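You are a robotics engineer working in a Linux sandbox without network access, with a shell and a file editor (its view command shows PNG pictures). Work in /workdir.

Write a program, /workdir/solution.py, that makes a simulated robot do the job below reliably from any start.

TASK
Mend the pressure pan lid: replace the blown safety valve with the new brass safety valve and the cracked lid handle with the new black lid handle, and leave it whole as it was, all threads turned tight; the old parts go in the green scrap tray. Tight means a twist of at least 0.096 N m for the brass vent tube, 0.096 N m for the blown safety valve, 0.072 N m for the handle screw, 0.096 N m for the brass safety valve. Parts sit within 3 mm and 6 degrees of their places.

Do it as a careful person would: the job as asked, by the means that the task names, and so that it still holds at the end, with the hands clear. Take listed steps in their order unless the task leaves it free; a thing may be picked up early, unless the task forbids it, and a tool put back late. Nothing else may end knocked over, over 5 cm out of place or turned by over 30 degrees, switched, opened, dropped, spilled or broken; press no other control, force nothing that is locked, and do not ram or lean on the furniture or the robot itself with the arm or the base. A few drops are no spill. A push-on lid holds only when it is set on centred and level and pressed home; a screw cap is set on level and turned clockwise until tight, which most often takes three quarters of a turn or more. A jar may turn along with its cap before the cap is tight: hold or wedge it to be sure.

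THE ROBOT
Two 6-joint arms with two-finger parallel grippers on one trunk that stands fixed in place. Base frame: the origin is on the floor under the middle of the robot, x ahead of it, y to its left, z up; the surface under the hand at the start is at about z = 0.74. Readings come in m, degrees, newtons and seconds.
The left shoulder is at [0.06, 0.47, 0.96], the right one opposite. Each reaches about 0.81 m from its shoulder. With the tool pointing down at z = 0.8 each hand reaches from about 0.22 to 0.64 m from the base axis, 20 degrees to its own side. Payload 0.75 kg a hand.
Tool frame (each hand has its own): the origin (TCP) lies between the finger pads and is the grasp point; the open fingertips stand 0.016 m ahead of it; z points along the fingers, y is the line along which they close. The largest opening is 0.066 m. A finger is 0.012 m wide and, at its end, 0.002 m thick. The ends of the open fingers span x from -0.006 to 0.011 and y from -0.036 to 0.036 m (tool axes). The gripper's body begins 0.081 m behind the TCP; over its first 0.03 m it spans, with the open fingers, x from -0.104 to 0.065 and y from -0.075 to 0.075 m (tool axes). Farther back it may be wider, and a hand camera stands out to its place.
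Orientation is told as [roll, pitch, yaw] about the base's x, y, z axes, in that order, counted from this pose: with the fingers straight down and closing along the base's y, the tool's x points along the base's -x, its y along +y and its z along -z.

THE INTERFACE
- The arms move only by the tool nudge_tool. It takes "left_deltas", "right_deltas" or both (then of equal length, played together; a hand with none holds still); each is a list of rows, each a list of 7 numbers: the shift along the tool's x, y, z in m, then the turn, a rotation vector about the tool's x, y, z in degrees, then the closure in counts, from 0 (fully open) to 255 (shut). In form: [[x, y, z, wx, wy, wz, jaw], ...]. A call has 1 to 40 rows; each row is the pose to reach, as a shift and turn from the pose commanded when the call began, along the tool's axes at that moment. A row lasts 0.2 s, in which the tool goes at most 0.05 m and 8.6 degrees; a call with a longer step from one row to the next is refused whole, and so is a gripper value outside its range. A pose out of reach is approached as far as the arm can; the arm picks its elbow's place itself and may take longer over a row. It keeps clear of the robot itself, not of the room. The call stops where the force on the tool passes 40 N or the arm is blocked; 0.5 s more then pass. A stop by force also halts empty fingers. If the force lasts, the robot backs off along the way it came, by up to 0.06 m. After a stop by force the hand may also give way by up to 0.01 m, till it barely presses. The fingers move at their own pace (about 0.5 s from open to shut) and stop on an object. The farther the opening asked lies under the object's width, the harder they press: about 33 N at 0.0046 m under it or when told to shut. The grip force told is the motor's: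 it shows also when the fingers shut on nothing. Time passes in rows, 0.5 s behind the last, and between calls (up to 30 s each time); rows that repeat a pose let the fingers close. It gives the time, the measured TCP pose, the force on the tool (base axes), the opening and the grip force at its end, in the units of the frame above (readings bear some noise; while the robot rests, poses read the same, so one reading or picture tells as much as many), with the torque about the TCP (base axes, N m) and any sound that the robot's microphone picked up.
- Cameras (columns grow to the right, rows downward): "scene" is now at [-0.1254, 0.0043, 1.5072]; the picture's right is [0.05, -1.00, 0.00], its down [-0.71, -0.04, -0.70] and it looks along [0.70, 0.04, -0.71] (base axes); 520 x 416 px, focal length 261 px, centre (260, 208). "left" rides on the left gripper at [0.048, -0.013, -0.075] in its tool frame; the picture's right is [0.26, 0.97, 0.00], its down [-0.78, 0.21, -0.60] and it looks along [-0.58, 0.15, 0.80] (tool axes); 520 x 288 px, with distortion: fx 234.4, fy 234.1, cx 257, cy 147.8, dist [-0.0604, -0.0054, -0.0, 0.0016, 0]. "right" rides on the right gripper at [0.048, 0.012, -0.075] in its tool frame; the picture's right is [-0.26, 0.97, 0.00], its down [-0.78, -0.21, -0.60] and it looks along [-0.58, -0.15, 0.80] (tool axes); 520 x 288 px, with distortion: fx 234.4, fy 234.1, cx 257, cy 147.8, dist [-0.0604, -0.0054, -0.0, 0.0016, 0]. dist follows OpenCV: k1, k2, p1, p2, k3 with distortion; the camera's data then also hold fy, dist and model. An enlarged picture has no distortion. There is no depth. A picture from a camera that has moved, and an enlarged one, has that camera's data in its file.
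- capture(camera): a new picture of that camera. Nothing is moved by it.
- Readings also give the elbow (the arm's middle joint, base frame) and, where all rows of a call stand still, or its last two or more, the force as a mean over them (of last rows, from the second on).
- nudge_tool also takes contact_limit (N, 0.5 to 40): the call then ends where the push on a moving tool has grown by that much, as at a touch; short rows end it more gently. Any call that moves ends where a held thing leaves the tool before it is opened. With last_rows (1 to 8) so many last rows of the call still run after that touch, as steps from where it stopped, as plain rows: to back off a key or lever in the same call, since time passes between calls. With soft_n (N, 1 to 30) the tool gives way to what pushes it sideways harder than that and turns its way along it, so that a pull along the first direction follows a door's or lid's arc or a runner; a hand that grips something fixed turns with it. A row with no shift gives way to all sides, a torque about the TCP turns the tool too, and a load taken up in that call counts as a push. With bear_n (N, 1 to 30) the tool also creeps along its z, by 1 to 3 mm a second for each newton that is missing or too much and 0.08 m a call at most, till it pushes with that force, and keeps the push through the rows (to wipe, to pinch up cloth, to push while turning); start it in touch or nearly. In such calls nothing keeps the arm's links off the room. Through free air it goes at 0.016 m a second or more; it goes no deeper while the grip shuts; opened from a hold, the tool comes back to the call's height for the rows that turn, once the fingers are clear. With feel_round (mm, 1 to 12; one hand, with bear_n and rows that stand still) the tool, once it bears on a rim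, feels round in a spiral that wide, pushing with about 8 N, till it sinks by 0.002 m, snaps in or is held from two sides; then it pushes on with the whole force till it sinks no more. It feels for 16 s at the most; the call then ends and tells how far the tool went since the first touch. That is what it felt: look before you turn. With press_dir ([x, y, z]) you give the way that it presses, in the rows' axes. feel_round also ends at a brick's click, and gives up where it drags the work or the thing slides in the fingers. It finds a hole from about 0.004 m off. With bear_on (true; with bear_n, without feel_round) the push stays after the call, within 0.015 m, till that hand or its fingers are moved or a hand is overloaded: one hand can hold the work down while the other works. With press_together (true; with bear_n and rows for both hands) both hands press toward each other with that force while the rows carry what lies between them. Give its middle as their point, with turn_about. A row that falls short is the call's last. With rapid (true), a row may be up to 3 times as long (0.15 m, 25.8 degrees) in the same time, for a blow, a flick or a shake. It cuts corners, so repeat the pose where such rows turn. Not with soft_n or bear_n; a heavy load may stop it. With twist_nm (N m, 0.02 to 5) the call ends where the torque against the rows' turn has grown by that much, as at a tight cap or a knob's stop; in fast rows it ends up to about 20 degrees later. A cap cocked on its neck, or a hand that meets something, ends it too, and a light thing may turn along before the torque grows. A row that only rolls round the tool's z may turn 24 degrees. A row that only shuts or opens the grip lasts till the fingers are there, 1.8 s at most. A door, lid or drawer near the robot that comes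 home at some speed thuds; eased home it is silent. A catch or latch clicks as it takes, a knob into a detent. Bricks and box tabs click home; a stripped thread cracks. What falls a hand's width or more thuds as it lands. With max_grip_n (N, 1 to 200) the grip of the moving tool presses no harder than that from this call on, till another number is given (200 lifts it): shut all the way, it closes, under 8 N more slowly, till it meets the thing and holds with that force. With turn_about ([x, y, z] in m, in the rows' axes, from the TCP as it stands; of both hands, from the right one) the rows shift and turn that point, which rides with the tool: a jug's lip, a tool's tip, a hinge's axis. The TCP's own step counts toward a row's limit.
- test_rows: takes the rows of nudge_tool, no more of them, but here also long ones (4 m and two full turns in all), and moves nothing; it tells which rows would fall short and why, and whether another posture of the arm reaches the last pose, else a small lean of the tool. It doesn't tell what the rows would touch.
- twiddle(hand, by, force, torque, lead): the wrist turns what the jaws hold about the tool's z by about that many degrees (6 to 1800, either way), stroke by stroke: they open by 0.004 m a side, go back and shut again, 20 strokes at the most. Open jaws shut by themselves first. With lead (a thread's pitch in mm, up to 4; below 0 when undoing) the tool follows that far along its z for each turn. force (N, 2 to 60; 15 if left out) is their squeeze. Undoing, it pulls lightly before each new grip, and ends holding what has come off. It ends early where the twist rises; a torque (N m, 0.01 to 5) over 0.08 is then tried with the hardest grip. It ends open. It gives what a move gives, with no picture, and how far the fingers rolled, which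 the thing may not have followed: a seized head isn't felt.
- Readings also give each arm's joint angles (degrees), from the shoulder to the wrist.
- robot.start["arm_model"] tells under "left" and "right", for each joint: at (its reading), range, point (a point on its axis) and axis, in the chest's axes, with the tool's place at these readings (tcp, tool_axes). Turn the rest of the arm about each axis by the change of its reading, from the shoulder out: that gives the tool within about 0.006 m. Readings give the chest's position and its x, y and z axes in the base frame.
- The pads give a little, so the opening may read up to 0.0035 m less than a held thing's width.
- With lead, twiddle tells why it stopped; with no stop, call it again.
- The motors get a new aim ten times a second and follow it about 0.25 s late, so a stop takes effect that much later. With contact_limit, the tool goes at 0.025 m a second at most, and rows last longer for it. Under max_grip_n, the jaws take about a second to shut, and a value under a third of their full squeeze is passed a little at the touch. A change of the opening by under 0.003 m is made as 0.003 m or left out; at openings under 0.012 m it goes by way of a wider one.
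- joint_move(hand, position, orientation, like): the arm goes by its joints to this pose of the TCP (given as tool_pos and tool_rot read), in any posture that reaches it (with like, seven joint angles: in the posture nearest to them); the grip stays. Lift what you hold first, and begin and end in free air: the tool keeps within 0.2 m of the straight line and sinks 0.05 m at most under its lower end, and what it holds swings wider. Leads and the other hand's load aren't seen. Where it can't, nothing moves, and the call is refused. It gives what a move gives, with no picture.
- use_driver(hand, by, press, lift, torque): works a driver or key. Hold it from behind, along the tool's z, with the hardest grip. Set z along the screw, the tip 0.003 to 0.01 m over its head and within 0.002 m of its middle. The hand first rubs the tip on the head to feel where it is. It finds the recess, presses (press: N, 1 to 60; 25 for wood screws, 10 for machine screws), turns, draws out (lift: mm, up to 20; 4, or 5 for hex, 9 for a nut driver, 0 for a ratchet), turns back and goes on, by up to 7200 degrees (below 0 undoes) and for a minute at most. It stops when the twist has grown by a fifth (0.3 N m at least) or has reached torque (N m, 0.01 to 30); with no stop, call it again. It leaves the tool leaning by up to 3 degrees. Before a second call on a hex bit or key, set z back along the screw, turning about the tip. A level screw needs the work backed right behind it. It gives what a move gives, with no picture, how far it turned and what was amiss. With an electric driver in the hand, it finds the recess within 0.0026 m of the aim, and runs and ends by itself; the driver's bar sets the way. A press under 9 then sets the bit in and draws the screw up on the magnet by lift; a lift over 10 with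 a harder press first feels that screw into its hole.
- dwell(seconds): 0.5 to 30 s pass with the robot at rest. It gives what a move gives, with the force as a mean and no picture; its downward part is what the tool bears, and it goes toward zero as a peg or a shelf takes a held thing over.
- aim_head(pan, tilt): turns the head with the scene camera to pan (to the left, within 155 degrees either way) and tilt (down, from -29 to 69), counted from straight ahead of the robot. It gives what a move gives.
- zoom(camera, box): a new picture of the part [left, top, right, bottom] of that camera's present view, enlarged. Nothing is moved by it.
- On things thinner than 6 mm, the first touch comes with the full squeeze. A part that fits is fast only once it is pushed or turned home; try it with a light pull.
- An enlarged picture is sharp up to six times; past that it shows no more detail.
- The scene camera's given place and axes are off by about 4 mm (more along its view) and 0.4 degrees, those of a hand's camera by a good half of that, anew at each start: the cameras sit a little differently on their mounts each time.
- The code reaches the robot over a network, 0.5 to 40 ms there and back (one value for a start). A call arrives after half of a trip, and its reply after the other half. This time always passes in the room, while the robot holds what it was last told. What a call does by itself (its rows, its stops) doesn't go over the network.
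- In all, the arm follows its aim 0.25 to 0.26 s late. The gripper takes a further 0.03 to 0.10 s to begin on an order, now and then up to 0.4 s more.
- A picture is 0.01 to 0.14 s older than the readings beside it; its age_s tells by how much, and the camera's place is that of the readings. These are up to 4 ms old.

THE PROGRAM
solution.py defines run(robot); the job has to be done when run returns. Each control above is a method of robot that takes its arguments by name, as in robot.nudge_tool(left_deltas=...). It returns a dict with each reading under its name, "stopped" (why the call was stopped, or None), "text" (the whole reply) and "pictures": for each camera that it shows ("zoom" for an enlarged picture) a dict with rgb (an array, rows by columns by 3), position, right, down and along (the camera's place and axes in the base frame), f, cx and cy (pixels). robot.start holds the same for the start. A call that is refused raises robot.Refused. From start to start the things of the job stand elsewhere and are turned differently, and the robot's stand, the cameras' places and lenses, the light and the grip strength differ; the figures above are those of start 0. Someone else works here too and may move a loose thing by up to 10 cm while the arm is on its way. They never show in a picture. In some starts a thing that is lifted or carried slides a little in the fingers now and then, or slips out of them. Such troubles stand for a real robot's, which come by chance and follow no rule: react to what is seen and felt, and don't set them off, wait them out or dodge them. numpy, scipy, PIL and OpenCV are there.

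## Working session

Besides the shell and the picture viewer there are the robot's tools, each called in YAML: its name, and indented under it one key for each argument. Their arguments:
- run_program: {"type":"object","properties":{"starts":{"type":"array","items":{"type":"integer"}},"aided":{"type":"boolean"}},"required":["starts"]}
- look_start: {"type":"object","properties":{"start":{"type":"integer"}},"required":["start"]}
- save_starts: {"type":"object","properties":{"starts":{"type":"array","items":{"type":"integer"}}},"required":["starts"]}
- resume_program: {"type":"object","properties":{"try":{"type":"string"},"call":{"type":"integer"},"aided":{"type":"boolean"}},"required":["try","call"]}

Start 0 reads:
t: 0.0
left_tool_pos: [0.3256, 0.1377, 1.0291]
left_tool_rot: [0.8, 0.5, -0.2]
left_wrist_force: [0.0, -0.1, 0.4]
left_torque: [0.04, 0.01, 0.02]
left_opening: 0.0661
left_grip_force: 0.1
left_joint angles: [51.4, 13.7, 0.0, 77.9, -0.1, 89.3, 51.2]
left_elbow: [0.14, 0.369, 1.2369]
right_tool_pos: [0.3224, -0.1431, 1.0247]
right_tool_rot: [-0.6, 0.5, 0.2]
right_wrist_force: [0.6, 0.2, -0.7]
right_torque: [0.02, -0.03, -0.03]
right_opening: 0.0661
right_grip_force: 0.1
right_joint angles: [51.2, 12.4, 0.0, 80.7, 0.1, 87.8, 50.9]
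right_elbow: [0.137, -0.3748, 1.24]
chest position: [0.0001, -0.0001, 0.96]
chest axes: [[1.0, 0.0, 0.0], [0.0, 1.0, 0.0], [0.0, 0.0, 1.0]]
head pan, tilt: [3.0, 45.6]
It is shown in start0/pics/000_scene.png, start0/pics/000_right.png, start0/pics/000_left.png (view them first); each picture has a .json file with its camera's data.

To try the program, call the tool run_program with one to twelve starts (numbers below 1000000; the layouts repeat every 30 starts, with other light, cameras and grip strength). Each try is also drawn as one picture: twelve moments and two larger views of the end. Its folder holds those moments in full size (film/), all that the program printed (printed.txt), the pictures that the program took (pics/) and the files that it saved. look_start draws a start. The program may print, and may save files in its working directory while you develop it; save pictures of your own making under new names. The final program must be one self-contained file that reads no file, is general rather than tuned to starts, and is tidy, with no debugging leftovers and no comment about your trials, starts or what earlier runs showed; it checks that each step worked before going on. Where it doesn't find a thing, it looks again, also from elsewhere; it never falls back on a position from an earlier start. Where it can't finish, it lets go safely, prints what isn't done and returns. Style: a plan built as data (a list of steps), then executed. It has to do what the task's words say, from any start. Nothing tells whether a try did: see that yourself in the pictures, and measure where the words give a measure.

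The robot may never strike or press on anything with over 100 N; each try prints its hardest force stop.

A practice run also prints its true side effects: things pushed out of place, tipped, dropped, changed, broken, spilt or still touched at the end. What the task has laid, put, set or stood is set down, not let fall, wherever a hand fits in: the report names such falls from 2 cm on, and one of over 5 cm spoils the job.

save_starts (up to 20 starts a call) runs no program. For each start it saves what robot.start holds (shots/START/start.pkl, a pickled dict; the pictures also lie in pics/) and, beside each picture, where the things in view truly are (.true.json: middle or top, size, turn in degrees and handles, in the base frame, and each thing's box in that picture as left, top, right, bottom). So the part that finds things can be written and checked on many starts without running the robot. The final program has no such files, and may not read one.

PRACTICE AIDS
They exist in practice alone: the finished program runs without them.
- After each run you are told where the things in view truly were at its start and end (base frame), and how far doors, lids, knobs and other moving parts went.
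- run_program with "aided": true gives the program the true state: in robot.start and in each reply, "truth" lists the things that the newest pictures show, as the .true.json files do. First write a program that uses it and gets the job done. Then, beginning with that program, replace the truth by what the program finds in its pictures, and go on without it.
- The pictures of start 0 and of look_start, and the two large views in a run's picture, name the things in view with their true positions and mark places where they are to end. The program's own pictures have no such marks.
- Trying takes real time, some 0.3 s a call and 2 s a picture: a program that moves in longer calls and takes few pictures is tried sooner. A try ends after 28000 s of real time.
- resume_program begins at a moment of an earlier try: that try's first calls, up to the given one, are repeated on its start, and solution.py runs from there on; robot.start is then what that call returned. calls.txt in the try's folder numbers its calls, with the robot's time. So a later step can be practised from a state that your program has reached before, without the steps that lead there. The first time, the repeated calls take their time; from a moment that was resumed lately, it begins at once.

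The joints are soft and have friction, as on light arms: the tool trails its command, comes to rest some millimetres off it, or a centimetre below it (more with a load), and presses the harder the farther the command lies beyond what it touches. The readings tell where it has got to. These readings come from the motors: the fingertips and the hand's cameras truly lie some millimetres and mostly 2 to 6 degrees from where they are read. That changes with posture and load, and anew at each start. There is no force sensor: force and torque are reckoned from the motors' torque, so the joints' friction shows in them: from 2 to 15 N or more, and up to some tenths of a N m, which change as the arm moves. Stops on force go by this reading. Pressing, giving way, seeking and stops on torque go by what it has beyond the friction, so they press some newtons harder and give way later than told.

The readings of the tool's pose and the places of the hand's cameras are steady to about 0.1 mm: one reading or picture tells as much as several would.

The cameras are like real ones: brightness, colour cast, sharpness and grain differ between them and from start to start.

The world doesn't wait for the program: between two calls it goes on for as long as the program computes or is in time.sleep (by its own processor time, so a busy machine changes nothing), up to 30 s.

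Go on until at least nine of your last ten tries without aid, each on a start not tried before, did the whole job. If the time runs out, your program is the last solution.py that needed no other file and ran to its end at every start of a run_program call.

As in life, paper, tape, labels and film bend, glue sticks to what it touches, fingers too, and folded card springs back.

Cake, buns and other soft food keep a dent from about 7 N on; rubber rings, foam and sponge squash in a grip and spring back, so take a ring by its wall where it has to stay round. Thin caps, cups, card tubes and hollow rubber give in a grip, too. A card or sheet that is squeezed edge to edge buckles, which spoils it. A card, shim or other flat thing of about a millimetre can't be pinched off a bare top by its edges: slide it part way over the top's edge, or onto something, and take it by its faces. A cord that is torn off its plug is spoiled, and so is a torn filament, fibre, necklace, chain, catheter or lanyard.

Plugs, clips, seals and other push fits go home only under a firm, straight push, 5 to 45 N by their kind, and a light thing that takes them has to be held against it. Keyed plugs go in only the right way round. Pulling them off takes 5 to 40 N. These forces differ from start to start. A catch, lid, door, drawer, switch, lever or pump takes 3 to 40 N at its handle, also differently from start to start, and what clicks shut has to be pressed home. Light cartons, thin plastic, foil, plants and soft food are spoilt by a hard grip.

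```bash
cd /workdir; ls -laR . | head -50; cat start0/pics/*.json; nproc; free -g; python3 -c "import numpy, scipy, cv2, PIL; print(numpy.__version__, scipy.__version__, cv2.__version__, PIL.__version__)"
```

```text
.:
total 16
drwxr-xr-x  4 agent agent 4096 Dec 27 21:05 .
drwxr-xr-x 22 root  root  4096 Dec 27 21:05 ..
drwxr-xr-x  2 agent agent 4096 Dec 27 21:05 pics
drwxr-xr-x  3 agent agent 4096 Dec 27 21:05 start0

./pics:
total 8
drwxr-xr-x 2 agent agent 4096 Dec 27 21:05 .
drwxr-xr-x 4 agent agent 4096 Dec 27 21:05 ..

./start0:
total 12
drwxr-xr-x 3 agent agent 4096 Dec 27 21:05 .
drwxr-xr-x 4 agent agent 4096 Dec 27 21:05 ..
drwxr-xr-x 2 agent agent 4096 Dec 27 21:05 pics

./start0/pics:
total 736
drwxr-xr-x 2 agent agent   4096 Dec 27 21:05 .
drwxr-xr-x 3 agent agent   4096 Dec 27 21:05 ..
-rw-r--r-- 1 agent agent    274 Jan  1  1970 000_left.json
-rw-r--r-- 1 agent agent 197071 Jan  1  1970 000_left.png
-rw-r--r-- 1 agent agent    277 Jan  1  1970 000_right.json
-rw-r--r-- 1 agent agent 236577 Jan  1  1970 000_right.png
-rw-r--r-- 1 agent agent    199 Jan  1  1970 000_scene.json
-rw-r--r-- 1 agent agent 291820 Jan  1  1970 000_scene.png
{"position": [0.278, 0.1234, 1.1052], "right": [-0.2545, 0.9669, 0.0162], "down": [0.7807, 0.1956, 0.5935], "along": [0.5707, 0.1637, -0.8047], "f": 234.4, "cx": 257.0, "cy": 147.8, "fy": 234.1, "dist": [-0.0604, -0.0054, -0.0, 0.0016, 0], "model": "radial", "age_s": 0.038}{"position": [0.2745, -0.1286, 1.0996], "right": [0.2499, 0.9682, -0.0102], "down": [0.782, -0.1956, 0.5919], "along": [0.5711, -0.1559, -0.8059], "f": 234.4, "cx": 257.0, "cy": 147.8, "fy": 234.1, "dist": [-0.0604, -0.0054, -0.0, 0.0016, 0], "model": "radial", "age_s": 0.049}{"position": [-0.1254, 0.0043, 1.5072], "right": [0.0524, -0.9986, 0.0], "down": [-0.7136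, -0.0374, -0.6996], "along": [0.6986, 0.0366, -0.7145], "f": 261.2, "cx": 260.0, "cy": 208.0, "age_s": 0.024}2
               total        used        free      shared  buff/cache   available
Mem:               3           0           3           0           0           3
Swap:              0           0           0
2.3.5 1.16.1 4.12.0 12.3.0
```

View /workdir/start0/pics/000_scene.png

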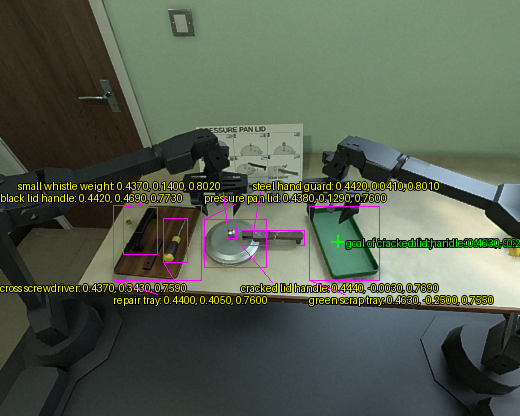

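View /workdir/start0/pics/000_right.png

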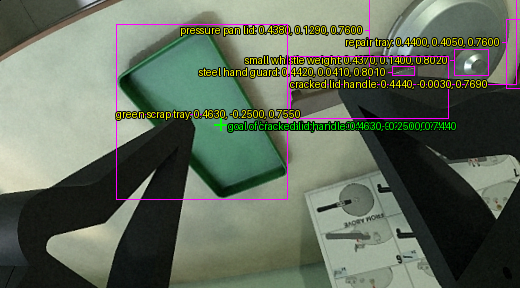

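View /workdir/start0/pics/000_left.png

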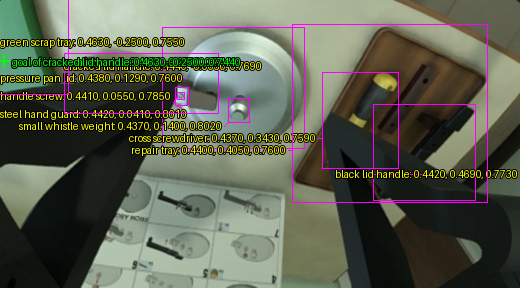

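save_starts:
  starts: [0,1,2,3,4,5,6,7,8,9,10,11,12,13,14,15,16,17,18,19]

```text
shots/0: start.pkl, pics/000_scene.true.json, pics/000_right.true.json, pics/000_left.true.json
shots/1: start.pkl, pics/000_scene.true.json, pics/000_right.true.json, pics/000_left.true.json
shots/2: start.pkl, pics/000_scene.true.json, pics/000_right.true.json, pics/000_left.true.json
shots/3: start.pkl, pics/000_scene.true.json, pics/000_right.true.json, pics/000_left.true.json
shots/4: start.pkl, pics/000_scene.true.json, pics/000_right.true.json, pics/000_left.true.json
shots/5: start.pkl, pics/000_scene.true.json, pics/000_right.true.json, pics/000_left.true.json
shots/6: start.pkl, pics/000_scene.true.json, pics/000_right.true.json, pics/000_left.true.json
shots/7: start.pkl, pics/000_scene.true.json, pics/000_right.true.json, pics/000_left.true.json
shots/8: start.pkl, pics/000_scene.true.json, pics/000_right.true.json, pics/000_left.true.json
shots/9: start.pkl, pics/000_scene.true.json, pics/000_right.true.json, pics/000_left.true.json
shots/10: start.pkl, pics/000_scene.true.json, pics/000_right.true.json, pics/000_left.true.json
shots/11: start.pkl, pics/000_scene.true.json, pics/000_right.true.json, pics/000_left.true.json
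shots/12: start.pkl, pics/000_scene.true.json, pics/000_right.true.json, pics/000_left.true.json
shots/13: start.pkl, pics/000_scene.true.json, pics/000_right.true.json, pics/000_left.true.json
shots/14: start.pkl, pics/000_scene.true.json, pics/000_right.true.json, pics/000_left.true.json
shots/15: start.pkl, pics/000_scene.true.json, pics/000_right.true.json, pics/000_left.true.json
shots/16: start.pkl, pics/000_scene.true.json, pics/000_right.true.json, pics/000_left.true.json
shots/17: start.pkl, pics/000_scene.true.json, pics/000_right.true.json, pics/000_left.true.json
shots/18: start.pkl, pics/000_scene.true.json, pics/000_right.true.json, pics/000_left.true.json
shots/19: start.pkl, pics/000_scene.true.json, pics/000_right.true.json, pics/000_left.true.json
```

look_start:
  start: 1

```text
t: 0.0
left_tool_pos: [0.2747, 0.0899, 1.0641]
left_tool_rot: [0.9, 0.5, -0.2]
left_wrist_force: [-0.1, 0.5, -0.5]
left_torque: [-0.04, -0.04, -0.04]
left_opening: 0.066
left_grip_force: 0.0
left_joint angles: [60.5, 16.4, 0.0, 67.3, 0.0, 97.3, 60.3]
left_elbow: [0.1298, 0.3469, 1.2308]
right_tool_pos: [0.2644, -0.1165, 1.0673]
right_tool_rot: [-0.8, 0.4, 0.2]
right_wrist_force: [0.6, -0.8, -0.9]
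right_torque: [0.04, 0.01, -0.01]
right_opening: 0.066
right_grip_force: 0.1
right_joint angles: [60.0, 10.4, 0.0, 75.3, 0.0, 95.3, 59.8]
right_elbow: [0.116, -0.3722, 1.2441]
chest position: [0.0001, -0.0001, 0.96]
chest axes: [[1.0, 0.0, 0.0], [0.0, 1.0, 0.0], [0.0, 0.0, 1.0]]
head pan, tilt: [5.6, 53.4]
pictures: runs/002_start1/pics/000_scene.png, runs/002_start1/pics/000_right.png, runs/002_start1/pics/000_left.png
```

```bash
cd /workdir; ls -R shots/0 runs; for c in scene left right; do echo $c; cat shots/0/pics/000_$c.true.json; echo; done; python3 -c "
import pickle
d=pickle.load(open('shots/0/start.pkl','rb'))
for k,v in d.items():
    if k=='pictures':
        for c,p in v.items(): print(c,{a:(b.shape if hasattr(b,'shape') and b.ndim==3 else b) for a,b in p.items()})
    else: print(k,repr(v))
"
```

```text
runs:
002_start1

runs/002_start1:
pics

runs/002_start1/pics:
000_left.json
000_left.png
000_right.json
000_right.png
000_scene.json
000_scene.png

shots/0:
pics
start.pkl

shots/0/pics:
000_left.json
000_left.png
000_left.true.json
000_right.json
000_right.png
000_right.true.json
000_scene.json
000_scene.png
000_scene.true.json
scene
{"time_s": 0.0, "things": [{"name": "pressure pan lid", "centre": [0.438, 0.129, 0.76], "size": [0.221, 0.198, 0.041], "yaw": -87.0, "tilt": 0, "foot_top_z": [0.74, 0.781], "box": [204, 219, 266, 267]}, {"name": "black lid handle", "centre": [0.442, 0.469, 0.773], "size": [0.222, 0.031, 0.057], "yaw": -2.0, "tilt": 0, "foot_top_z": [0.744, 0.801], "box": [123, 207, 157, 254]}, {"name": "steel hand guard", "centre": [0.442, 0.041, 0.801], "size": [0.046, 0.034, 0.022], "yaw": -87.0, "tilt": 0, "foot_top_z": [0.79, 0.812], "box": [253, 231, 267, 237]}, {"name": "small whistle weight", "centre": [0.437, 0.14, 0.802], "size": [0.03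, 0.03, 0.036], "yaw": -87.0, "tilt": 0, "foot_top_z": [0.784, 0.82], "box": [227, 227, 236, 238]}, {"name": "handle screw", "centre": [0.441, 0.055, 0.785], "size": [0.009, 0.009, 0.022], "yaw": -87.0, "tilt": 0, "foot_top_z": [0.774, 0.796]}, {"name": "cracked lid handle", "centre": [0.444, -0.003, 0.769], "size": [0.222, 0.031, 0.057], "yaw": -87.0, "tilt": 0, "foot_top_z": [0.74, 0.797], "box": [241, 230, 304, 245]}, {"name": "scrap tray", "top": [0.463, -0.25, 0.744], "size": [0.152, 0.292], "yaw": -79.0}, {"name": "green scrap tray", "centre": [0.463, -0.25, 0.755], "size": [0.16, 0.3, 0.03], "yaw": -79.0, "tilt": 0, "foot_top_z": [0.74, 0.77], "box": [309, 206, 379, 280]}, {"name": "cross screwdriver", "centre": [0.437, 0.343, 0.759], "size": [0.204, 0.034, 0.031], "yaw": -2.0, "tilt": 0, "foot_top_z": [0.744, 0.775], "handles": [[0.38, 0.345, 0.759]], "box": [163, 218, 187, 262]}, {"name": "repair tray", "centre": [0.44, 0.405, 0.76], "size": [0.22, 0.32, 0.04], "yaw": -92.0, "tilt": 0, "foot_top_z": [0.74, 0.78], "box": [113, 205, 201, 280]}]}
left
{"time_s": 0.0, "things": [{"name": "pressure pan lid", "centre": [0.438, 0.129, 0.76], "size": [0.221, 0.198, 0.041], "yaw": -87.0, "tilt": 0, "foot_top_z": [0.74, 0.781], "box": [162, 27, 304, 148]}, {"name": "black lid handle", "centre": [0.442, 0.469, 0.773], "size": [0.222, 0.031, 0.057], "yaw": -2.0, "tilt": 0, "foot_top_z": [0.744, 0.801], "box": [373, 104, 475, 200]}, {"name": "steel hand guard", "centre": [0.442, 0.041, 0.801], "size": [0.046, 0.034, 0.022], "yaw": -87.0, "tilt": 0, "foot_top_z": [0.79, 0.812], "box": [175, 87, 188, 105]}, {"name": "small whistle weight", "centre": [0.437, 0.14, 0.802], "size": [0.03, 0.03, 0.036], "yaw": -87.0, "tilt": 0, "foot_top_z": [0.784, 0.82], "box": [228, 98, 249, 122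]}, {"name": "handle screw", "centre": [0.441, 0.055, 0.785], "size": [0.009, 0.009, 0.022], "yaw": -87.0, "tilt": 0, "foot_top_z": [0.774, 0.796], "box": [177, 92, 184, 99]}, {"name": "cracked lid handle", "centre": [0.444, -0.003, 0.769], "size": [0.222, 0.031, 0.057], "yaw": -87.0, "tilt": 0, "foot_top_z": [0.74, 0.797], "box": [64, 53, 218, 113]}, {"name": "scrap tray", "top": [0.463, -0.25, 0.744], "size": [0.152, 0.292], "yaw": -79.0}, {"name": "green scrap tray", "centre": [0.463, -0.25, 0.755], "size": [0.16, 0.3, 0.03], "yaw": -79.0, "tilt": 0, "foot_top_z": [0.74, 0.77], "box": [-19, -15, 68, 94]}, {"name": "cross screwdriver", "centre": [0.437, 0.343, 0.759], "size": [0.204, 0.034, 0.031], "yaw": -2.0, "tilt": 0, "foot_top_z": [0.744, 0.775], "handles": [[0.38, 0.345, 0.759]], "box": [322, 72, 398, 168]}, {"name": "repair tray", "centre": [0.44, 0.405, 0.76], "size": [0.22, 0.32, 0.04], "yaw": -92.0, "tilt": 0, "foot_top_z": [0.74, 0.78], "box": [292, 24, 487, 202]}]}
right
{"time_s": 0.0, "things": [{"name": "pressure pan lid", "centre": [0.438, 0.129, 0.76], "size": [0.221, 0.198, 0.041], "yaw": -87.0, "tilt": 0, "foot_top_z": [0.74, 0.781], "box": [369, -22, 516, 84]}, {"name": "black lid handle", "centre": [0.442, 0.469, 0.773], "size": [0.222, 0.031, 0.057], "yaw": -2.0, "tilt": 0, "foot_top_z": [0.744, 0.801]}, {"name": "steel hand guard", "centre": [0.442, 0.041, 0.801], "size": [0.046, 0.034, 0.022], "yaw": -87.0, "tilt": 0, "foot_top_z": [0.79, 0.812], "box": [392, 66, 414, 75]}, {"name": "small whistle weight", "centre": [0.437, 0.14, 0.802], "size": [0.03, 0.03, 0.036], "yaw": -87.0, "tilt": 0, "foot_top_z": [0.784, 0.82], "box": [454, 49, 488, 75]}, {"name": "handle screw", "centre": [0.441, 0.055, 0.785], "size": [0.009, 0.009, 0.022], "yaw": -87.0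, "tilt": 0, "foot_top_z": [0.774, 0.796]}, {"name": "cracked lid handle", "centre": [0.444, -0.003, 0.769], "size": [0.222, 0.031, 0.057], "yaw": -87.0, "tilt": 0, "foot_top_z": [0.74, 0.797], "box": [290, 56, 448, 118]}, {"name": "scrap tray", "top": [0.463, -0.25, 0.744], "size": [0.152, 0.292], "yaw": -79.0}, {"name": "green scrap tray", "centre": [0.463, -0.25, 0.755], "size": [0.16, 0.3, 0.03], "yaw": -79.0, "tilt": 0, "foot_top_z": [0.74, 0.77], "box": [116, 24, 287, 199]}, {"name": "cross screwdriver", "centre": [0.437, 0.343, 0.759], "size": [0.204, 0.034, 0.031], "yaw": -2.0, "tilt": 0, "foot_top_z": [0.744, 0.775], "handles": [[0.38, 0.345, 0.759]]}, {"name": "repair tray", "centre": [0.44, 0.405, 0.76], "size": [0.22, 0.32, 0.04], "yaw": -92.0, "tilt": 0, "foot_top_z": [0.74, 0.78], "box": [506, 19, 537, 88]}]}
stopped None
text 't: 0.0\nleft_tool_pos: [0.3256, 0.1377, 1.0291]\nleft_tool_rot: [0.8, 0.5, -0.2]\nleft_wrist_force: [0.0, -0.1, 0.4]\nleft_torque: [0.04, 0.01, 0.02]\nleft_opening: 0.0661\nleft_grip_force: 0.1\nleft_joint angles: [51.4, 13.7, 0.0, 77.9, -0.1, 89.3, 51.2]\nleft_elbow: [0.14, 0.369, 1.2369]\nright_tool_pos: [0.3224, -0.1431, 1.0247]\nright_tool_rot: [-0.6, 0.5, 0.2]\nright_wrist_force: [0.6, 0.2, -0.7]\nright_torque: [0.02, -0.03, -0.03]\nright_opening: 0.0661\nright_grip_force: 0.1\nright_joint angles: [51.2, 12.4, 0.0, 80.7, 0.1, 87.8, 50.9]\nright_elbow: [0.137, -0.3748, 1.24]\nchest position: [0.0001, -0.0001, 0.96]\nchest axes: [[1.0, 0.0, 0.0], [0.0, 1.0, 0.0], [0.0, 0.0, 1.0]]\nhead pan, tilt: [3.0, 45.6]'
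t 0.0
left_tool_pos [0.3256, 0.1377, 1.0291]
left_tool_rot [0.8, 0.5, -0.2]
left_wrist_force [0.0, -0.1, 0.4]
left_torque [0.04, 0.01, 0.02]
left_opening 0.0661
left_grip_force 0.1
left_joint angles [51.4, 13.7, 0.0, 77.9, -0.1, 89.3, 51.2]
left_elbow [0.14, 0.369, 1.2369]
right_tool_pos [0.3224, -0.1431, 1.0247]
right_tool_rot [-0.6, 0.5, 0.2]
right_wrist_force [0.6, 0.2, -0.7]
right_torque [0.02, -0.03, -0.03]
right_opening 0.0661
right_grip_force 0.1
right_joint angles [51.2, 12.4, 0.0, 80.7, 0.1, 87.8, 50.9]
right_elbow [0.137, -0.3748, 1.24]
chest position [0.0001, -0.0001, 0.96]
chest axes [[1.0, 0.0, 0.0], [0.0, 1.0, 0.0], [0.0, 0.0, 1.0]]
head pan, tilt [3.0, 45.6]
scene {'position': array([-0.1254,  0.0043,  1.5072]), 'right': array([ 0.0524, -0.9986,  0.    ]), 'down': array([-0.7136, -0.0374, -0.6996]), 'along': array([ 0.6986,  0.0366, -0.7145]), 'f': 261.2, 'cx': 260.0, 'cy': 208.0, 'age_s': 0.024, 'rgb': (416, 520, 3)}
right {'position': array([ 0.2745, -0.1286,  1.0996]), 'right': array([ 0.2499,  0.9682, -0.0102]), 'down': array([ 0.782 , -0.1956,  0.5919]), 'along': array([ 0.5711, -0.1559, -0.8059]), 'f': 234.4, 'cx': 257.0, 'cy': 147.8, 'fy': 234.1, 'dist': array([-0.0604, -0.0054, -0.    ,  0.0016,  0.    ]), 'model': 'radial', 'age_s': 0.049, 'rgb': (288, 520, 3)}
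left {'position': array([0.278 , 0.1234, 1.1052]), 'right': array([-0.2545,  0.9669,  0.0162]), 'down': array([0.7807, 0.1956, 0.5935]), 'along': array([ 0.5707,  0.1637, -0.8047]), 'f': 234.4, 'cx': 257.0, 'cy': 147.8, 'fy': 234.1, 'dist': array([-0.0604, -0.0054, -0.    ,  0.0016,  0.    ]), 'model': 'radial', 'age_s': 0.038, 'rgb': (288, 520, 3)}
arm_model {'left': {'at': [51.41, 13.68, 0.01, 77.95, -0.06, 89.31, 51.17], 'range': [[-175.0, 175.0], [-104.0, 70.0], [0.0, 0.0], [2.0, 178.0], [-175.0, 175.0], [-105.0, 126.0], [-175.0, 175.0]], 'point': [[0.06, 0.47, -0.048], [0.06, 0.47, 0.0], [0.06, 0.47, 0.0], [0.1403, 0.3693, 0.2774], [0.2651, 0.2131, 0.2717], [0.3274, 0.1349, 0.2689], [0.3264, 0.1363, 0.1642]], 'axis': [[0.0, 0.0, -1.0], [0.7816, 0.6238, 0.0], [0.0, 0.0, 0.0], [0.7816, 0.6238, 0.0], [-0.6235, 0.7813, 0.0284], [0.7816, 0.6238, 0.0011], [0.0093, -0.0134, 0.9999]], 'slides': [False, False, False, False, False, False, False], 'tcp': [0.3256, 0.1376, 0.0692], 'tool_axes': [[-1.0, 0.0033, 0.0086], [0.0034, 0.9999, 0.0134], [-0.0085, 0.0134, -0.9999]]}, 'right': {'at': [51.19, 12.38, 0.01, 80.68, 0.09, 87.75, 50.89], 'range': [[-175.0, 175.0], [-104.0, 70.0], [0.0, 0.0], [2.0, 178.0], [-175.0, 175.0], [-105.0, 126.0], [-175.0, 175.0]], 'point': [[0.06, -0.47, -0.0481], [0.06, -0.47, 0.0], [0.06, -0.47, 0.0], [0.1368, -0.3746, 0.2803], [0.2619, -0.219, 0.2696], [0.3245, -0.1411, 0.2643], [0.3235, -0.1422, 0.1596]], 'axis': [[0.0, 0.0, 1.0], [-0.7792, 0.6268, 0.0], [0.0, 0.0, 0.0], [-0.7792, 0.6268, 0.0], [0.6259, 0.7781, -0.0532], [-0.7792, 0.6268, 0.0016], [-0.01, -0.0099, -0.9999]], 'slides': [False, False, False, False, False, False, False], 'tcp': [0.3226, -0.1431, 0.0646], 'tool_axes': [[-0.9999, -0.0042, 0.0093], [-0.0043, 0.9999, -0.0099], [-0.0092, -0.0099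, -0.9999]]}}
```

View /workdir/runs/002_start1/pics/000_scene.png

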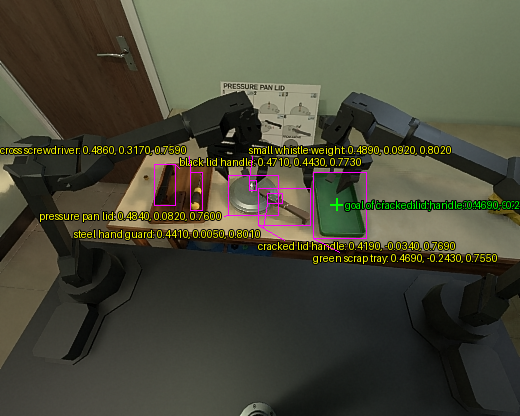

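```bash
cd /workdir; cat > solution.py <<'EOF'
import numpy as np
def run(robot):
    print(robot.start.get('truth'))
    rows=[[0,0.04*i,-0.01*i,0,0,0,0] for i in range(1,6)]
    rows2=[[0,-0.04*i,-0.01*i,0,0,0,0] for i in range(1,6)]
    r=robot.nudge_tool(left_deltas=rows,right_deltas=rows2)
    print(r['text']); print(r.keys())
    r=robot.capture(camera='scene')
    print(r['text'])
    for box in ([195,115,315,205],[200,120,260,168],[250,120,310,168],[200,155,260,203],[250,155,310,203],[200,200,310,288],[110,200,210,280],[215,210,275,258],[110,200,160,240]):
        r=robot.zoom(camera='scene',box=box)
        print(r['text'], {k:(v.shape if k=='rgb' else v) for k,v in r['pictures']['zoom'].items()})
EOF
```

```text
(no output)
```

run_program:
  starts: [0]
  aided: true

```text
start 0: the program ran to its end; ended at 2 s after 11 calls; force stops 0; side effects: none; picture: runs/003_start0/film.png
truly, at the start (base frame, m): pressure pan lid middle [0.438, 0.129, 0.76], turned -87.0 degrees; black lid handle middle [0.442, 0.469, 0.773], turned -2.0 degrees; steel hand guard middle [0.442, 0.041, 0.801], turned -87.0 degrees; small whistle weight middle [0.437, 0.14, 0.802], turned -87.0 degrees; handle screw middle [0.441, 0.055, 0.785], turned -87.0 degrees; cracked lid handle middle [0.444, -0.003, 0.769], turned -87.0 degrees; scrap tray top [0.463, -0.25, 0.744], turned -79.0 degrees; green scrap tray middle [0.463, -0.25, 0.755], turned -79.0 degrees; cross screwdriver middle [0.437, 0.343, 0.759], turned -2.0 degrees; repair tray middle [0.44, 0.405, 0.76], turned -92.0 degrees
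truly, at the end (base frame, m): pressure pan lid middle [0.438, 0.129, 0.76], turned -87.0 degrees; black lid handle middle [0.442, 0.469, 0.773], turned -2.0 degrees; steel hand guard middle [0.442, 0.041, 0.801], turned -87.0 degrees; small whistle weight middle [0.437, 0.14, 0.802], turned -87.0 degrees; brass safety valve middle [0.502, 0.551, 0.749], turned -84.0 degrees; handle screw middle [0.441, 0.055, 0.785], turned -87.0 degrees; cracked lid handle middle [0.444, -0.003, 0.769], turned -87.0 degrees; scrap tray top [0.463, -0.25, 0.744], turned -79.0 degrees; cross screwdriver middle [0.437, 0.343, 0.759], turned -2.0 degrees; repair tray middle [0.44, 0.405, 0.76], turned -92.0 degrees; green scrap tray middle [0.463, -0.25, 0.755], turned -79.0 degrees
81.7, 'cy': 416.0, 'age_s': 0.027, 'rgb': (416, 520, 3)}
8.67 times; it has an f, cx and cy of its own {'position': array([-0.1254,  0.0043,  1.5072]), 'right': array([ 0.0524, -0.9986,  0.    ]), 'down': array([-0.7136, -0.0374, -0.6996]), 'along': array([ 0.6986,  0.0366, -0.7145]), 'f': 2263.7, 'cx': 520.0, 'cy': 762.7, 'age_s': 0.013, 'rgb': (416, 520, 3)}
8.67 times; it has an f, cx and cy of its own {'position': array([-0.1254,  0.0043,  1.5072]), 'right': array([ 0.0524, -0.9986,  0.    ]), 'down': array([-0.7136, -0.0374, -0.6996]), 'along': array([ 0.6986,  0.0366, -0.7145]), 'f': 2263.7, 'cx': 86.7, 'cy': 762.7, 'age_s': 0.043, 'rgb': (416, 520, 3)}
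8.67 times; it has an f, cx and cy of its own {'position': array([-0.1254,  0.0043,  1.5072]), 'right': array([ 0.0524, -0.9986,  0.    ]), 'down': array([-0.7136, -0.0374, -0.6996]), 'along': array([ 0.6986,  0.0366, -0.7145]), 'f': 2263.7, 'cx': 520.0, 'cy': 459.3, 'age_s': 0.04, 'rgb': (416, 520, 3)}
8.67 times; it has an f, cx and cy of its own {'position': array([-0.1254,  0.0043,  1.5072]), 'right': array([ 0.0524, -0.9986,  0.    ]), 'down': array([-0.7136, -0.0374, -0.6996]), 'along': array([ 0.6986,  0.0366, -0.7145]), 'f': 2263.7, 'cx': 86.7, 'cy': 459.3, 'age_s': 0.037, 'rgb': (416, 520, 3)}
4.73 times; it has an f, cx and cy of its own {'position': array([-0.1254,  0.0043,  1.5072]), 'right': array([ 0.0524, -0.9986,  0.    ]), 'down': array([-0.7136, -0.0374, -0.6996]), 'along': array([ 0.6986,  0.0366, -0.7145]), 'f': 1234.7, 'cx': 283.6, 'cy': 37.8, 'age_s': 0.033, 'rgb': (416, 520, 3)}
5.20 times; it has an f, cx and cy of its own {'position': array([-0.1254,  0.0043,  1.5072]), 'right': array([ 0.0524, -0.9986,  0.    ]), 'down': array([-0.7136, -0.0374, -0.6996]), 'along': array([ 0.6986,  0.0366, -0.7145]), 'f': 1358.2, 'cx': 780.0, 'cy': 41.6, 'age_s': 0.02, 'rgb': (416, 520, 3)}
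8.67 times; it has an f, cx and cy of its own {'position': array([-0.1254,  0.0043,  1.5072]), 'right': array([ 0.0524, -0.9986,  0.    ]), 'down': array([-0.7136, -0.0374, -0.6996]), 'along': array([ 0.6986,  0.0366, -0.7146]), 'f': 2263.7, 'cx': 390.0, 'cy': -17.3, 'age_s': 0.027, 'rgb': (416, 520, 3)}
10.40 times; it has an f, cx and cy of its own {'position': array([-0.1254,  0.0043,  1.5072]), 'right': array([ 0.0524, -0.9986,  0.    ]), 'down': array([-0.7136, -0.0374, -0.6996]), 'along': array([ 0.6986,  0.0366, -0.7146]), 'f': 2716.4, 'cx': 1560.0, 'cy': 83.2, 'age_s': 0.014, 'rgb': (416, 520, 3)}
```

```bash
cd /workdir; ls -R runs/003_start0; head -c 5000 runs/003_start0/printed.txt; cat runs/003_start0/calls.txt
```

```text
runs/003_start0:
calls.txt
film
film.png
pics
printed.txt
solution.py

runs/003_start0/film:
00_0s.png
01_0s.png
02_0s.png
03_2s.png
04_2s.png
05_2s.png
06_2s.png
07_2s.png
08_2s.png
09_2s.png
10_2s.png
11_2s.png

runs/003_start0/pics:
000_left.json
000_left.png
000_right.json
000_right.png
000_scene.json
000_scene.png
002_scene.json
002_scene.png
003_zoom.json
003_zoom.png
004_zoom.json
004_zoom.png
005_zoom.json
005_zoom.png
006_zoom.json
006_zoom.png
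007_zoom.json
007_zoom.png
008_zoom.json
008_zoom.png
009_zoom.json
009_zoom.png
010_zoom.json
010_zoom.png
011_zoom.json
011_zoom.png
[{'name': 'pressure pan lid', 'centre': [0.438, 0.129, 0.76], 'size': [0.221, 0.198, 0.041], 'yaw': -87.0, 'tilt': 0, 'foot_top_z': [0.74, 0.781]}, {'name': 'black lid handle', 'centre': [0.442, 0.469, 0.773], 'size': [0.222, 0.031, 0.057], 'yaw': -2.0, 'tilt': 0, 'foot_top_z': [0.744, 0.801]}, {'name': 'steel hand guard', 'centre': [0.442, 0.041, 0.801], 'size': [0.046, 0.034, 0.022], 'yaw': -87.0, 'tilt': 0, 'foot_top_z': [0.79, 0.812]}, {'name': 'small whistle weight', 'centre': [0.437, 0.14, 0.802], 'size': [0.03, 0.03, 0.036], 'yaw': -87.0, 'tilt': 0, 'foot_top_z': [0.784, 0.82]}, {'name': 'handle screw', 'centre': [0.441, 0.055, 0.785], 'size': [0.009, 0.009, 0.022], 'yaw': -87.0, 'tilt': 0, 'foot_top_z': [0.774, 0.796]}, {'name': 'cracked lid handle', 'centre': [0.444, -0.003, 0.769], 'size': [0.222, 0.031, 0.057], 'yaw': -87.0, 'tilt': 0, 'foot_top_z': [0.74, 0.797]}, {'name': 'scrap tray', 'top': [0.463, -0.25, 0.744], 'size': [0.152, 0.292], 'yaw': -79.0}, {'name': 'green scrap tray', 'centre': [0.463, -0.25, 0.755], 'size': [0.16, 0.3, 0.03], 'yaw': -79.0, 'tilt': 0, 'foot_top_z': [0.74, 0.77]}, {'name': 'cross screwdriver', 'centre': [0.437, 0.343, 0.759], 'size': [0.204, 0.034, 0.031], 'yaw': -2.0, 'tilt': 0, 'foot_top_z': [0.744, 0.775], 'handles': [[0.38, 0.345, 0.759]]}, {'name': 'repair tray', 'centre': [0.44, 0.405, 0.76], 'size': [0.22, 0.32, 0.04], 'yaw': -92.0, 'tilt': 0, 'foot_top_z': [0.74, 0.78]}]
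t: 1.6
left_tool_pos: [0.3288, 0.3355, 1.0791]
left_tool_rot: [0.3, 0.7, -0.1]
left_wrist_force: [5.9, -2.4, 2.6]
left_torque: [-0.09, -0.21, 0.01]
left_opening: 0.0661
left_grip_force: 0.0
left_joint angles: [26.5, -10.5, 0.0, 98.0, 0.1, 93.3, 26.4]
left_elbow: [0.0629, 0.4681, 1.2662]
right_tool_pos: [0.324, -0.3413, 1.0761]
right_tool_rot: [0.1, 0.5, 0.1]
right_wrist_force: [6.0, 3.6, 1.4]
right_torque: [0.17, -0.18, 0.01]
right_opening: 0.0661
right_grip_force: 0.0
right_joint angles: [25.8, -12.1, 0.0, 100.2, 0.3, 92.4, 25.6]
right_elbow: [0.056, -0.472, 1.2658]
left joints allow a turn about the tool's z of: [200.0, -140.0]
right joints allow a turn about the tool's z of: [150.0, -200.0]
chest position: [0.0001, -0.0001, 0.96]
chest axes: [[1.0, 0.0, 0.0], [0.0, 1.0, 0.0], [0.0, 0.0, 1.0]]
head pan, tilt: [3.0, 45.6]
dict_keys(['stopped', 'text', 't', 'left_tool_pos', 'left_tool_rot', 'left_wrist_force', 'left_torque', 'left_opening', 'left_grip_force', 'left_joint angles', 'left_elbow', 'right_tool_pos', 'right_tool_rot', 'right_wrist_force', 'right_torque', 'right_opening', 'right_grip_force', 'right_joint angles', 'right_elbow', "left joints allow a turn about the tool's z of", "right joints allow a turn about the tool's z of", 'chest position', 'chest axes', 'head pan, tilt', 'truth', 'pictures'])
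taken
4.33 times; it has an f, cx and cy of its own {'position': array([-0.1255,  0.0043,  1.5072]), 'right': array([ 0.0524, -0.9986,  0.    ]), 'down': array([-0.7136, -0.0374, -0.6996]), 'along': array([ 0.6986,  0.0366, -0.7145]), 'f': 1131.8, 'cx': 281.7, 'cy': 416.0, 'age_s': 0.027, 'rgb': (416, 520, 3)}
8.67 times; it has an f, cx and cy of its own {'position': array([-0.1254,  0.0043,  1.5072]), 'right': array([ 0.0524, -0.9986,  0.    ]), 'down': array([-0.7136, -0.0374, -0.6996]), 'along': array([ 0.6986,  0.0366, -0.7145]), 'f': 2263.7, 'cx': 520.0, 'cy': 762.7, 'age_s': 0.013, 'rgb': (416, 520, 3)}
8.67 times; it has an f, cx and cy of its own {'position': array([-0.1254,  0.0043,  1.5072]), 'right': array([ 0.0524, -0.9986,  0.    ]), 'down': array([-0.7136, -0.0374, -0.6996]), 'along': array([ 0.6986,  0.0366, -0.7145]), 'f': 2263.7, 'cx': 86.7, 'cy': 762.7, 'age_s': 0.043, 'rgb': (416, 520, 3)}
8.67 times; it has an f, cx and cy of its own {'position': array([-0.1254,  0.0043,  1.5072]), 'right': array([ 0.0524, -0.9986,  0.    ]), 'down': array([-0.7136, -0.0374, -0.6996]), 'along': array([ 0.6986,  0.0366, -0.7145]), 'f': 2263.7, 'cx': 520.0, 'cy': 459.3, 'age_s': 0.04, 'rgb': (416, 520, 3)}
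8.67 times; it has an f, cx and cy of its own {'position': array([-0.1254,  0.0043,  1.5072]), 'right': array([ 0.0524, -0.9986,  0.    ]), 'down': array([-0.7136, -0.0374, -0.6996]), 'along': array([ 0.6986,  0.0366, -0.7145]), 'f': 2263.7, 'cx': 86.7, 'cy': 459.3, 'age_s': 0.037, 'rgb': (416, 520, 3)}
4.73 times; it has an f, cx and cy of its own {'position': array([-0.1254,  0.0043,  1.5072]), 'right': array([ 0.0524, -0.9986,  0.    ]), 'down': array([-0.7136, -0.0374, -0.6996]), 'along': array([ 0.6986,  0.0366, -0.7145]), 'f': 1234.7, 'cx': 283.6, 'cy': 37.8, 'age_s': 0.033, 'rgb': (416, 520, 3)}
5.20 times; it has an f, cx and cy of its own {'position': array([-0.1254,  0.0043,  1.5072]), 'right': array([ 0.0524, -0.9986,  0.    ]), 'down': array([-0.7136, -0.0374, -0.6996]), 'along': array([ 0.6986,  0.0366, -0.7145]), 'f': 1358.2, 'cx': 780.0, 'cy': 41.6, 'age_s': 0.02, 'rgb': (416, 520, 3)}
8.67 times; it has an f, cx and cy of its own {'position': array([-0.1254,  0.0043, 1 1.6 s nudge_tool
2 1.6 s capture
3 1.6 s zoom
4 1.6 s zoom
5 1.6 s zoom
6 1.7 s zoom
7 1.7 s zoom
8 1.7 s zoom
9 1.8 s zoom
10 1.8 s zoom
11 1.8 s zoom
```

View /workdir/runs/003_start0/film.png

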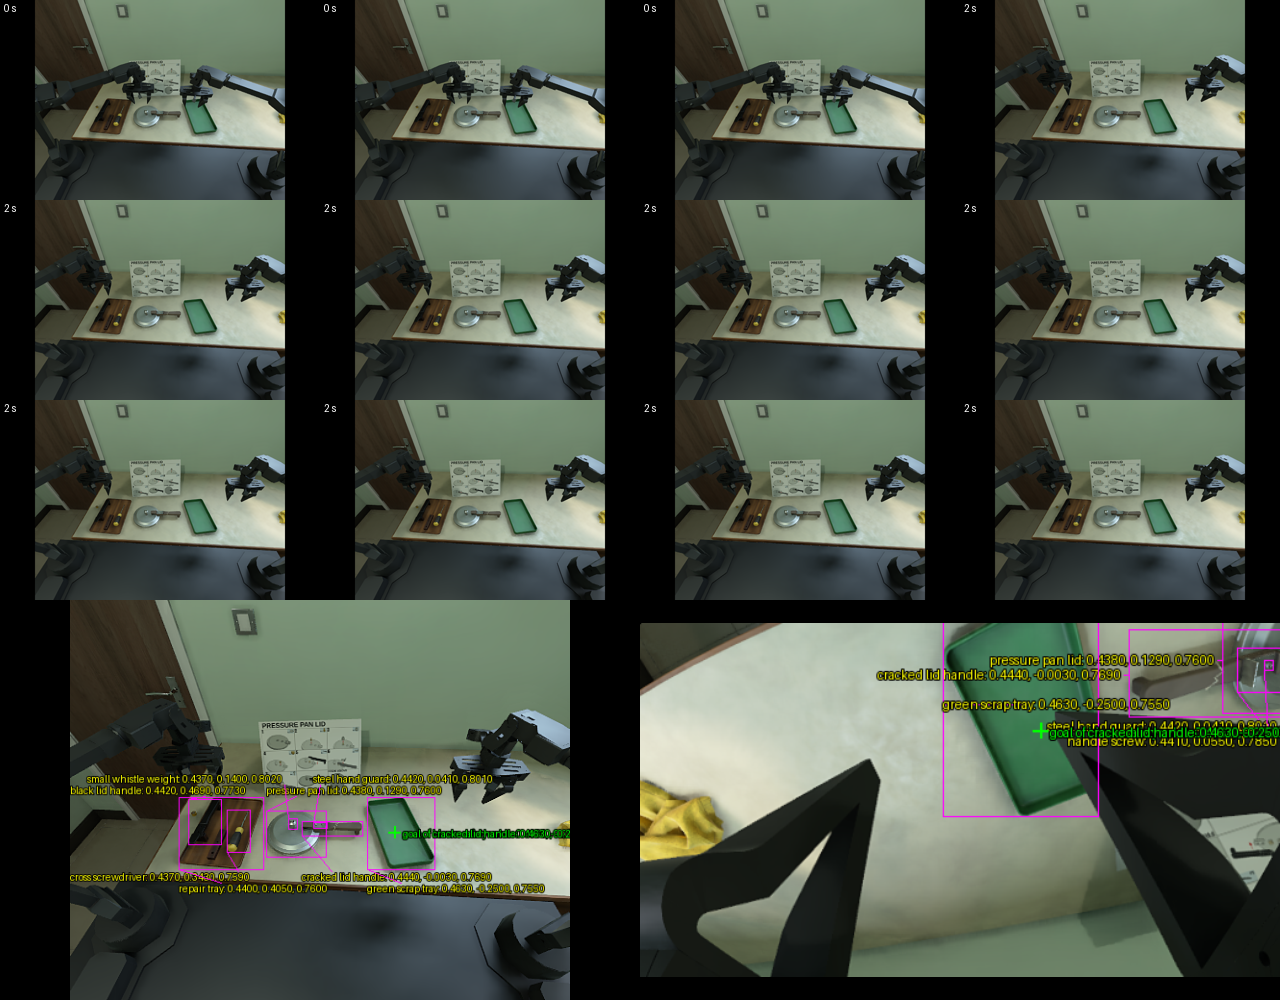

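```bash
cd /workdir; mkdir -p tools view; cat > tools/mont.py <<'EOF'
import sys, cv2, numpy as np, os
def mont(files,out,cols=2,scale=1.0,label=True):
    ims=[]
    for f in files:
        im=cv2.imread(f) if isinstance(f,str) else f
        if scale!=1: im=cv2.resize(im,None,fx=scale,fy=scale,interpolation=cv2.INTER_CUBIC if scale>1 else cv2.INTER_AREA)
        if label and isinstance(f,str):
            t='/'.join(f.split('/')[-3::2]) if f.count('/')>=2 else f
            cv2.putText(im,t,(3,12),0,0.4,(0,0,0),3);cv2.putText(im,t,(3,12),0,0.4,(0,255,255),1)
        ims.append(im)
    h=max(i.shape[0] for i in ims); w=max(i.shape[1] for i in ims)
    rows=(len(ims)+cols-1)//cols
    M=np.zeros((rows*h,cols*w,3),np.uint8)
    for k,i in enumerate(ims):
        M[k//cols*h:k//cols*h+i.shape[0],k%cols*w:k%cols*w+i.shape[1]]=i
    cv2.imwrite(out,M)
if __name__=='__main__':
    mont(sys.argv[4:],sys.argv[1],int(sys.argv[2]),float(sys.argv[3]))
EOF
P=runs/003_start0/pics; python3 tools/mont.py view/a.png 2 1.3 $P/004_zoom.png $P/005_zoom.png $P/006_zoom.png $P/007_zoom.png;  python3 tools/mont.py view/b.png 2 1.3 $P/008_zoom.png $P/009_zoom.png $P/010_zoom.png $P/011_zoom.png
```

```text
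(no output)
```

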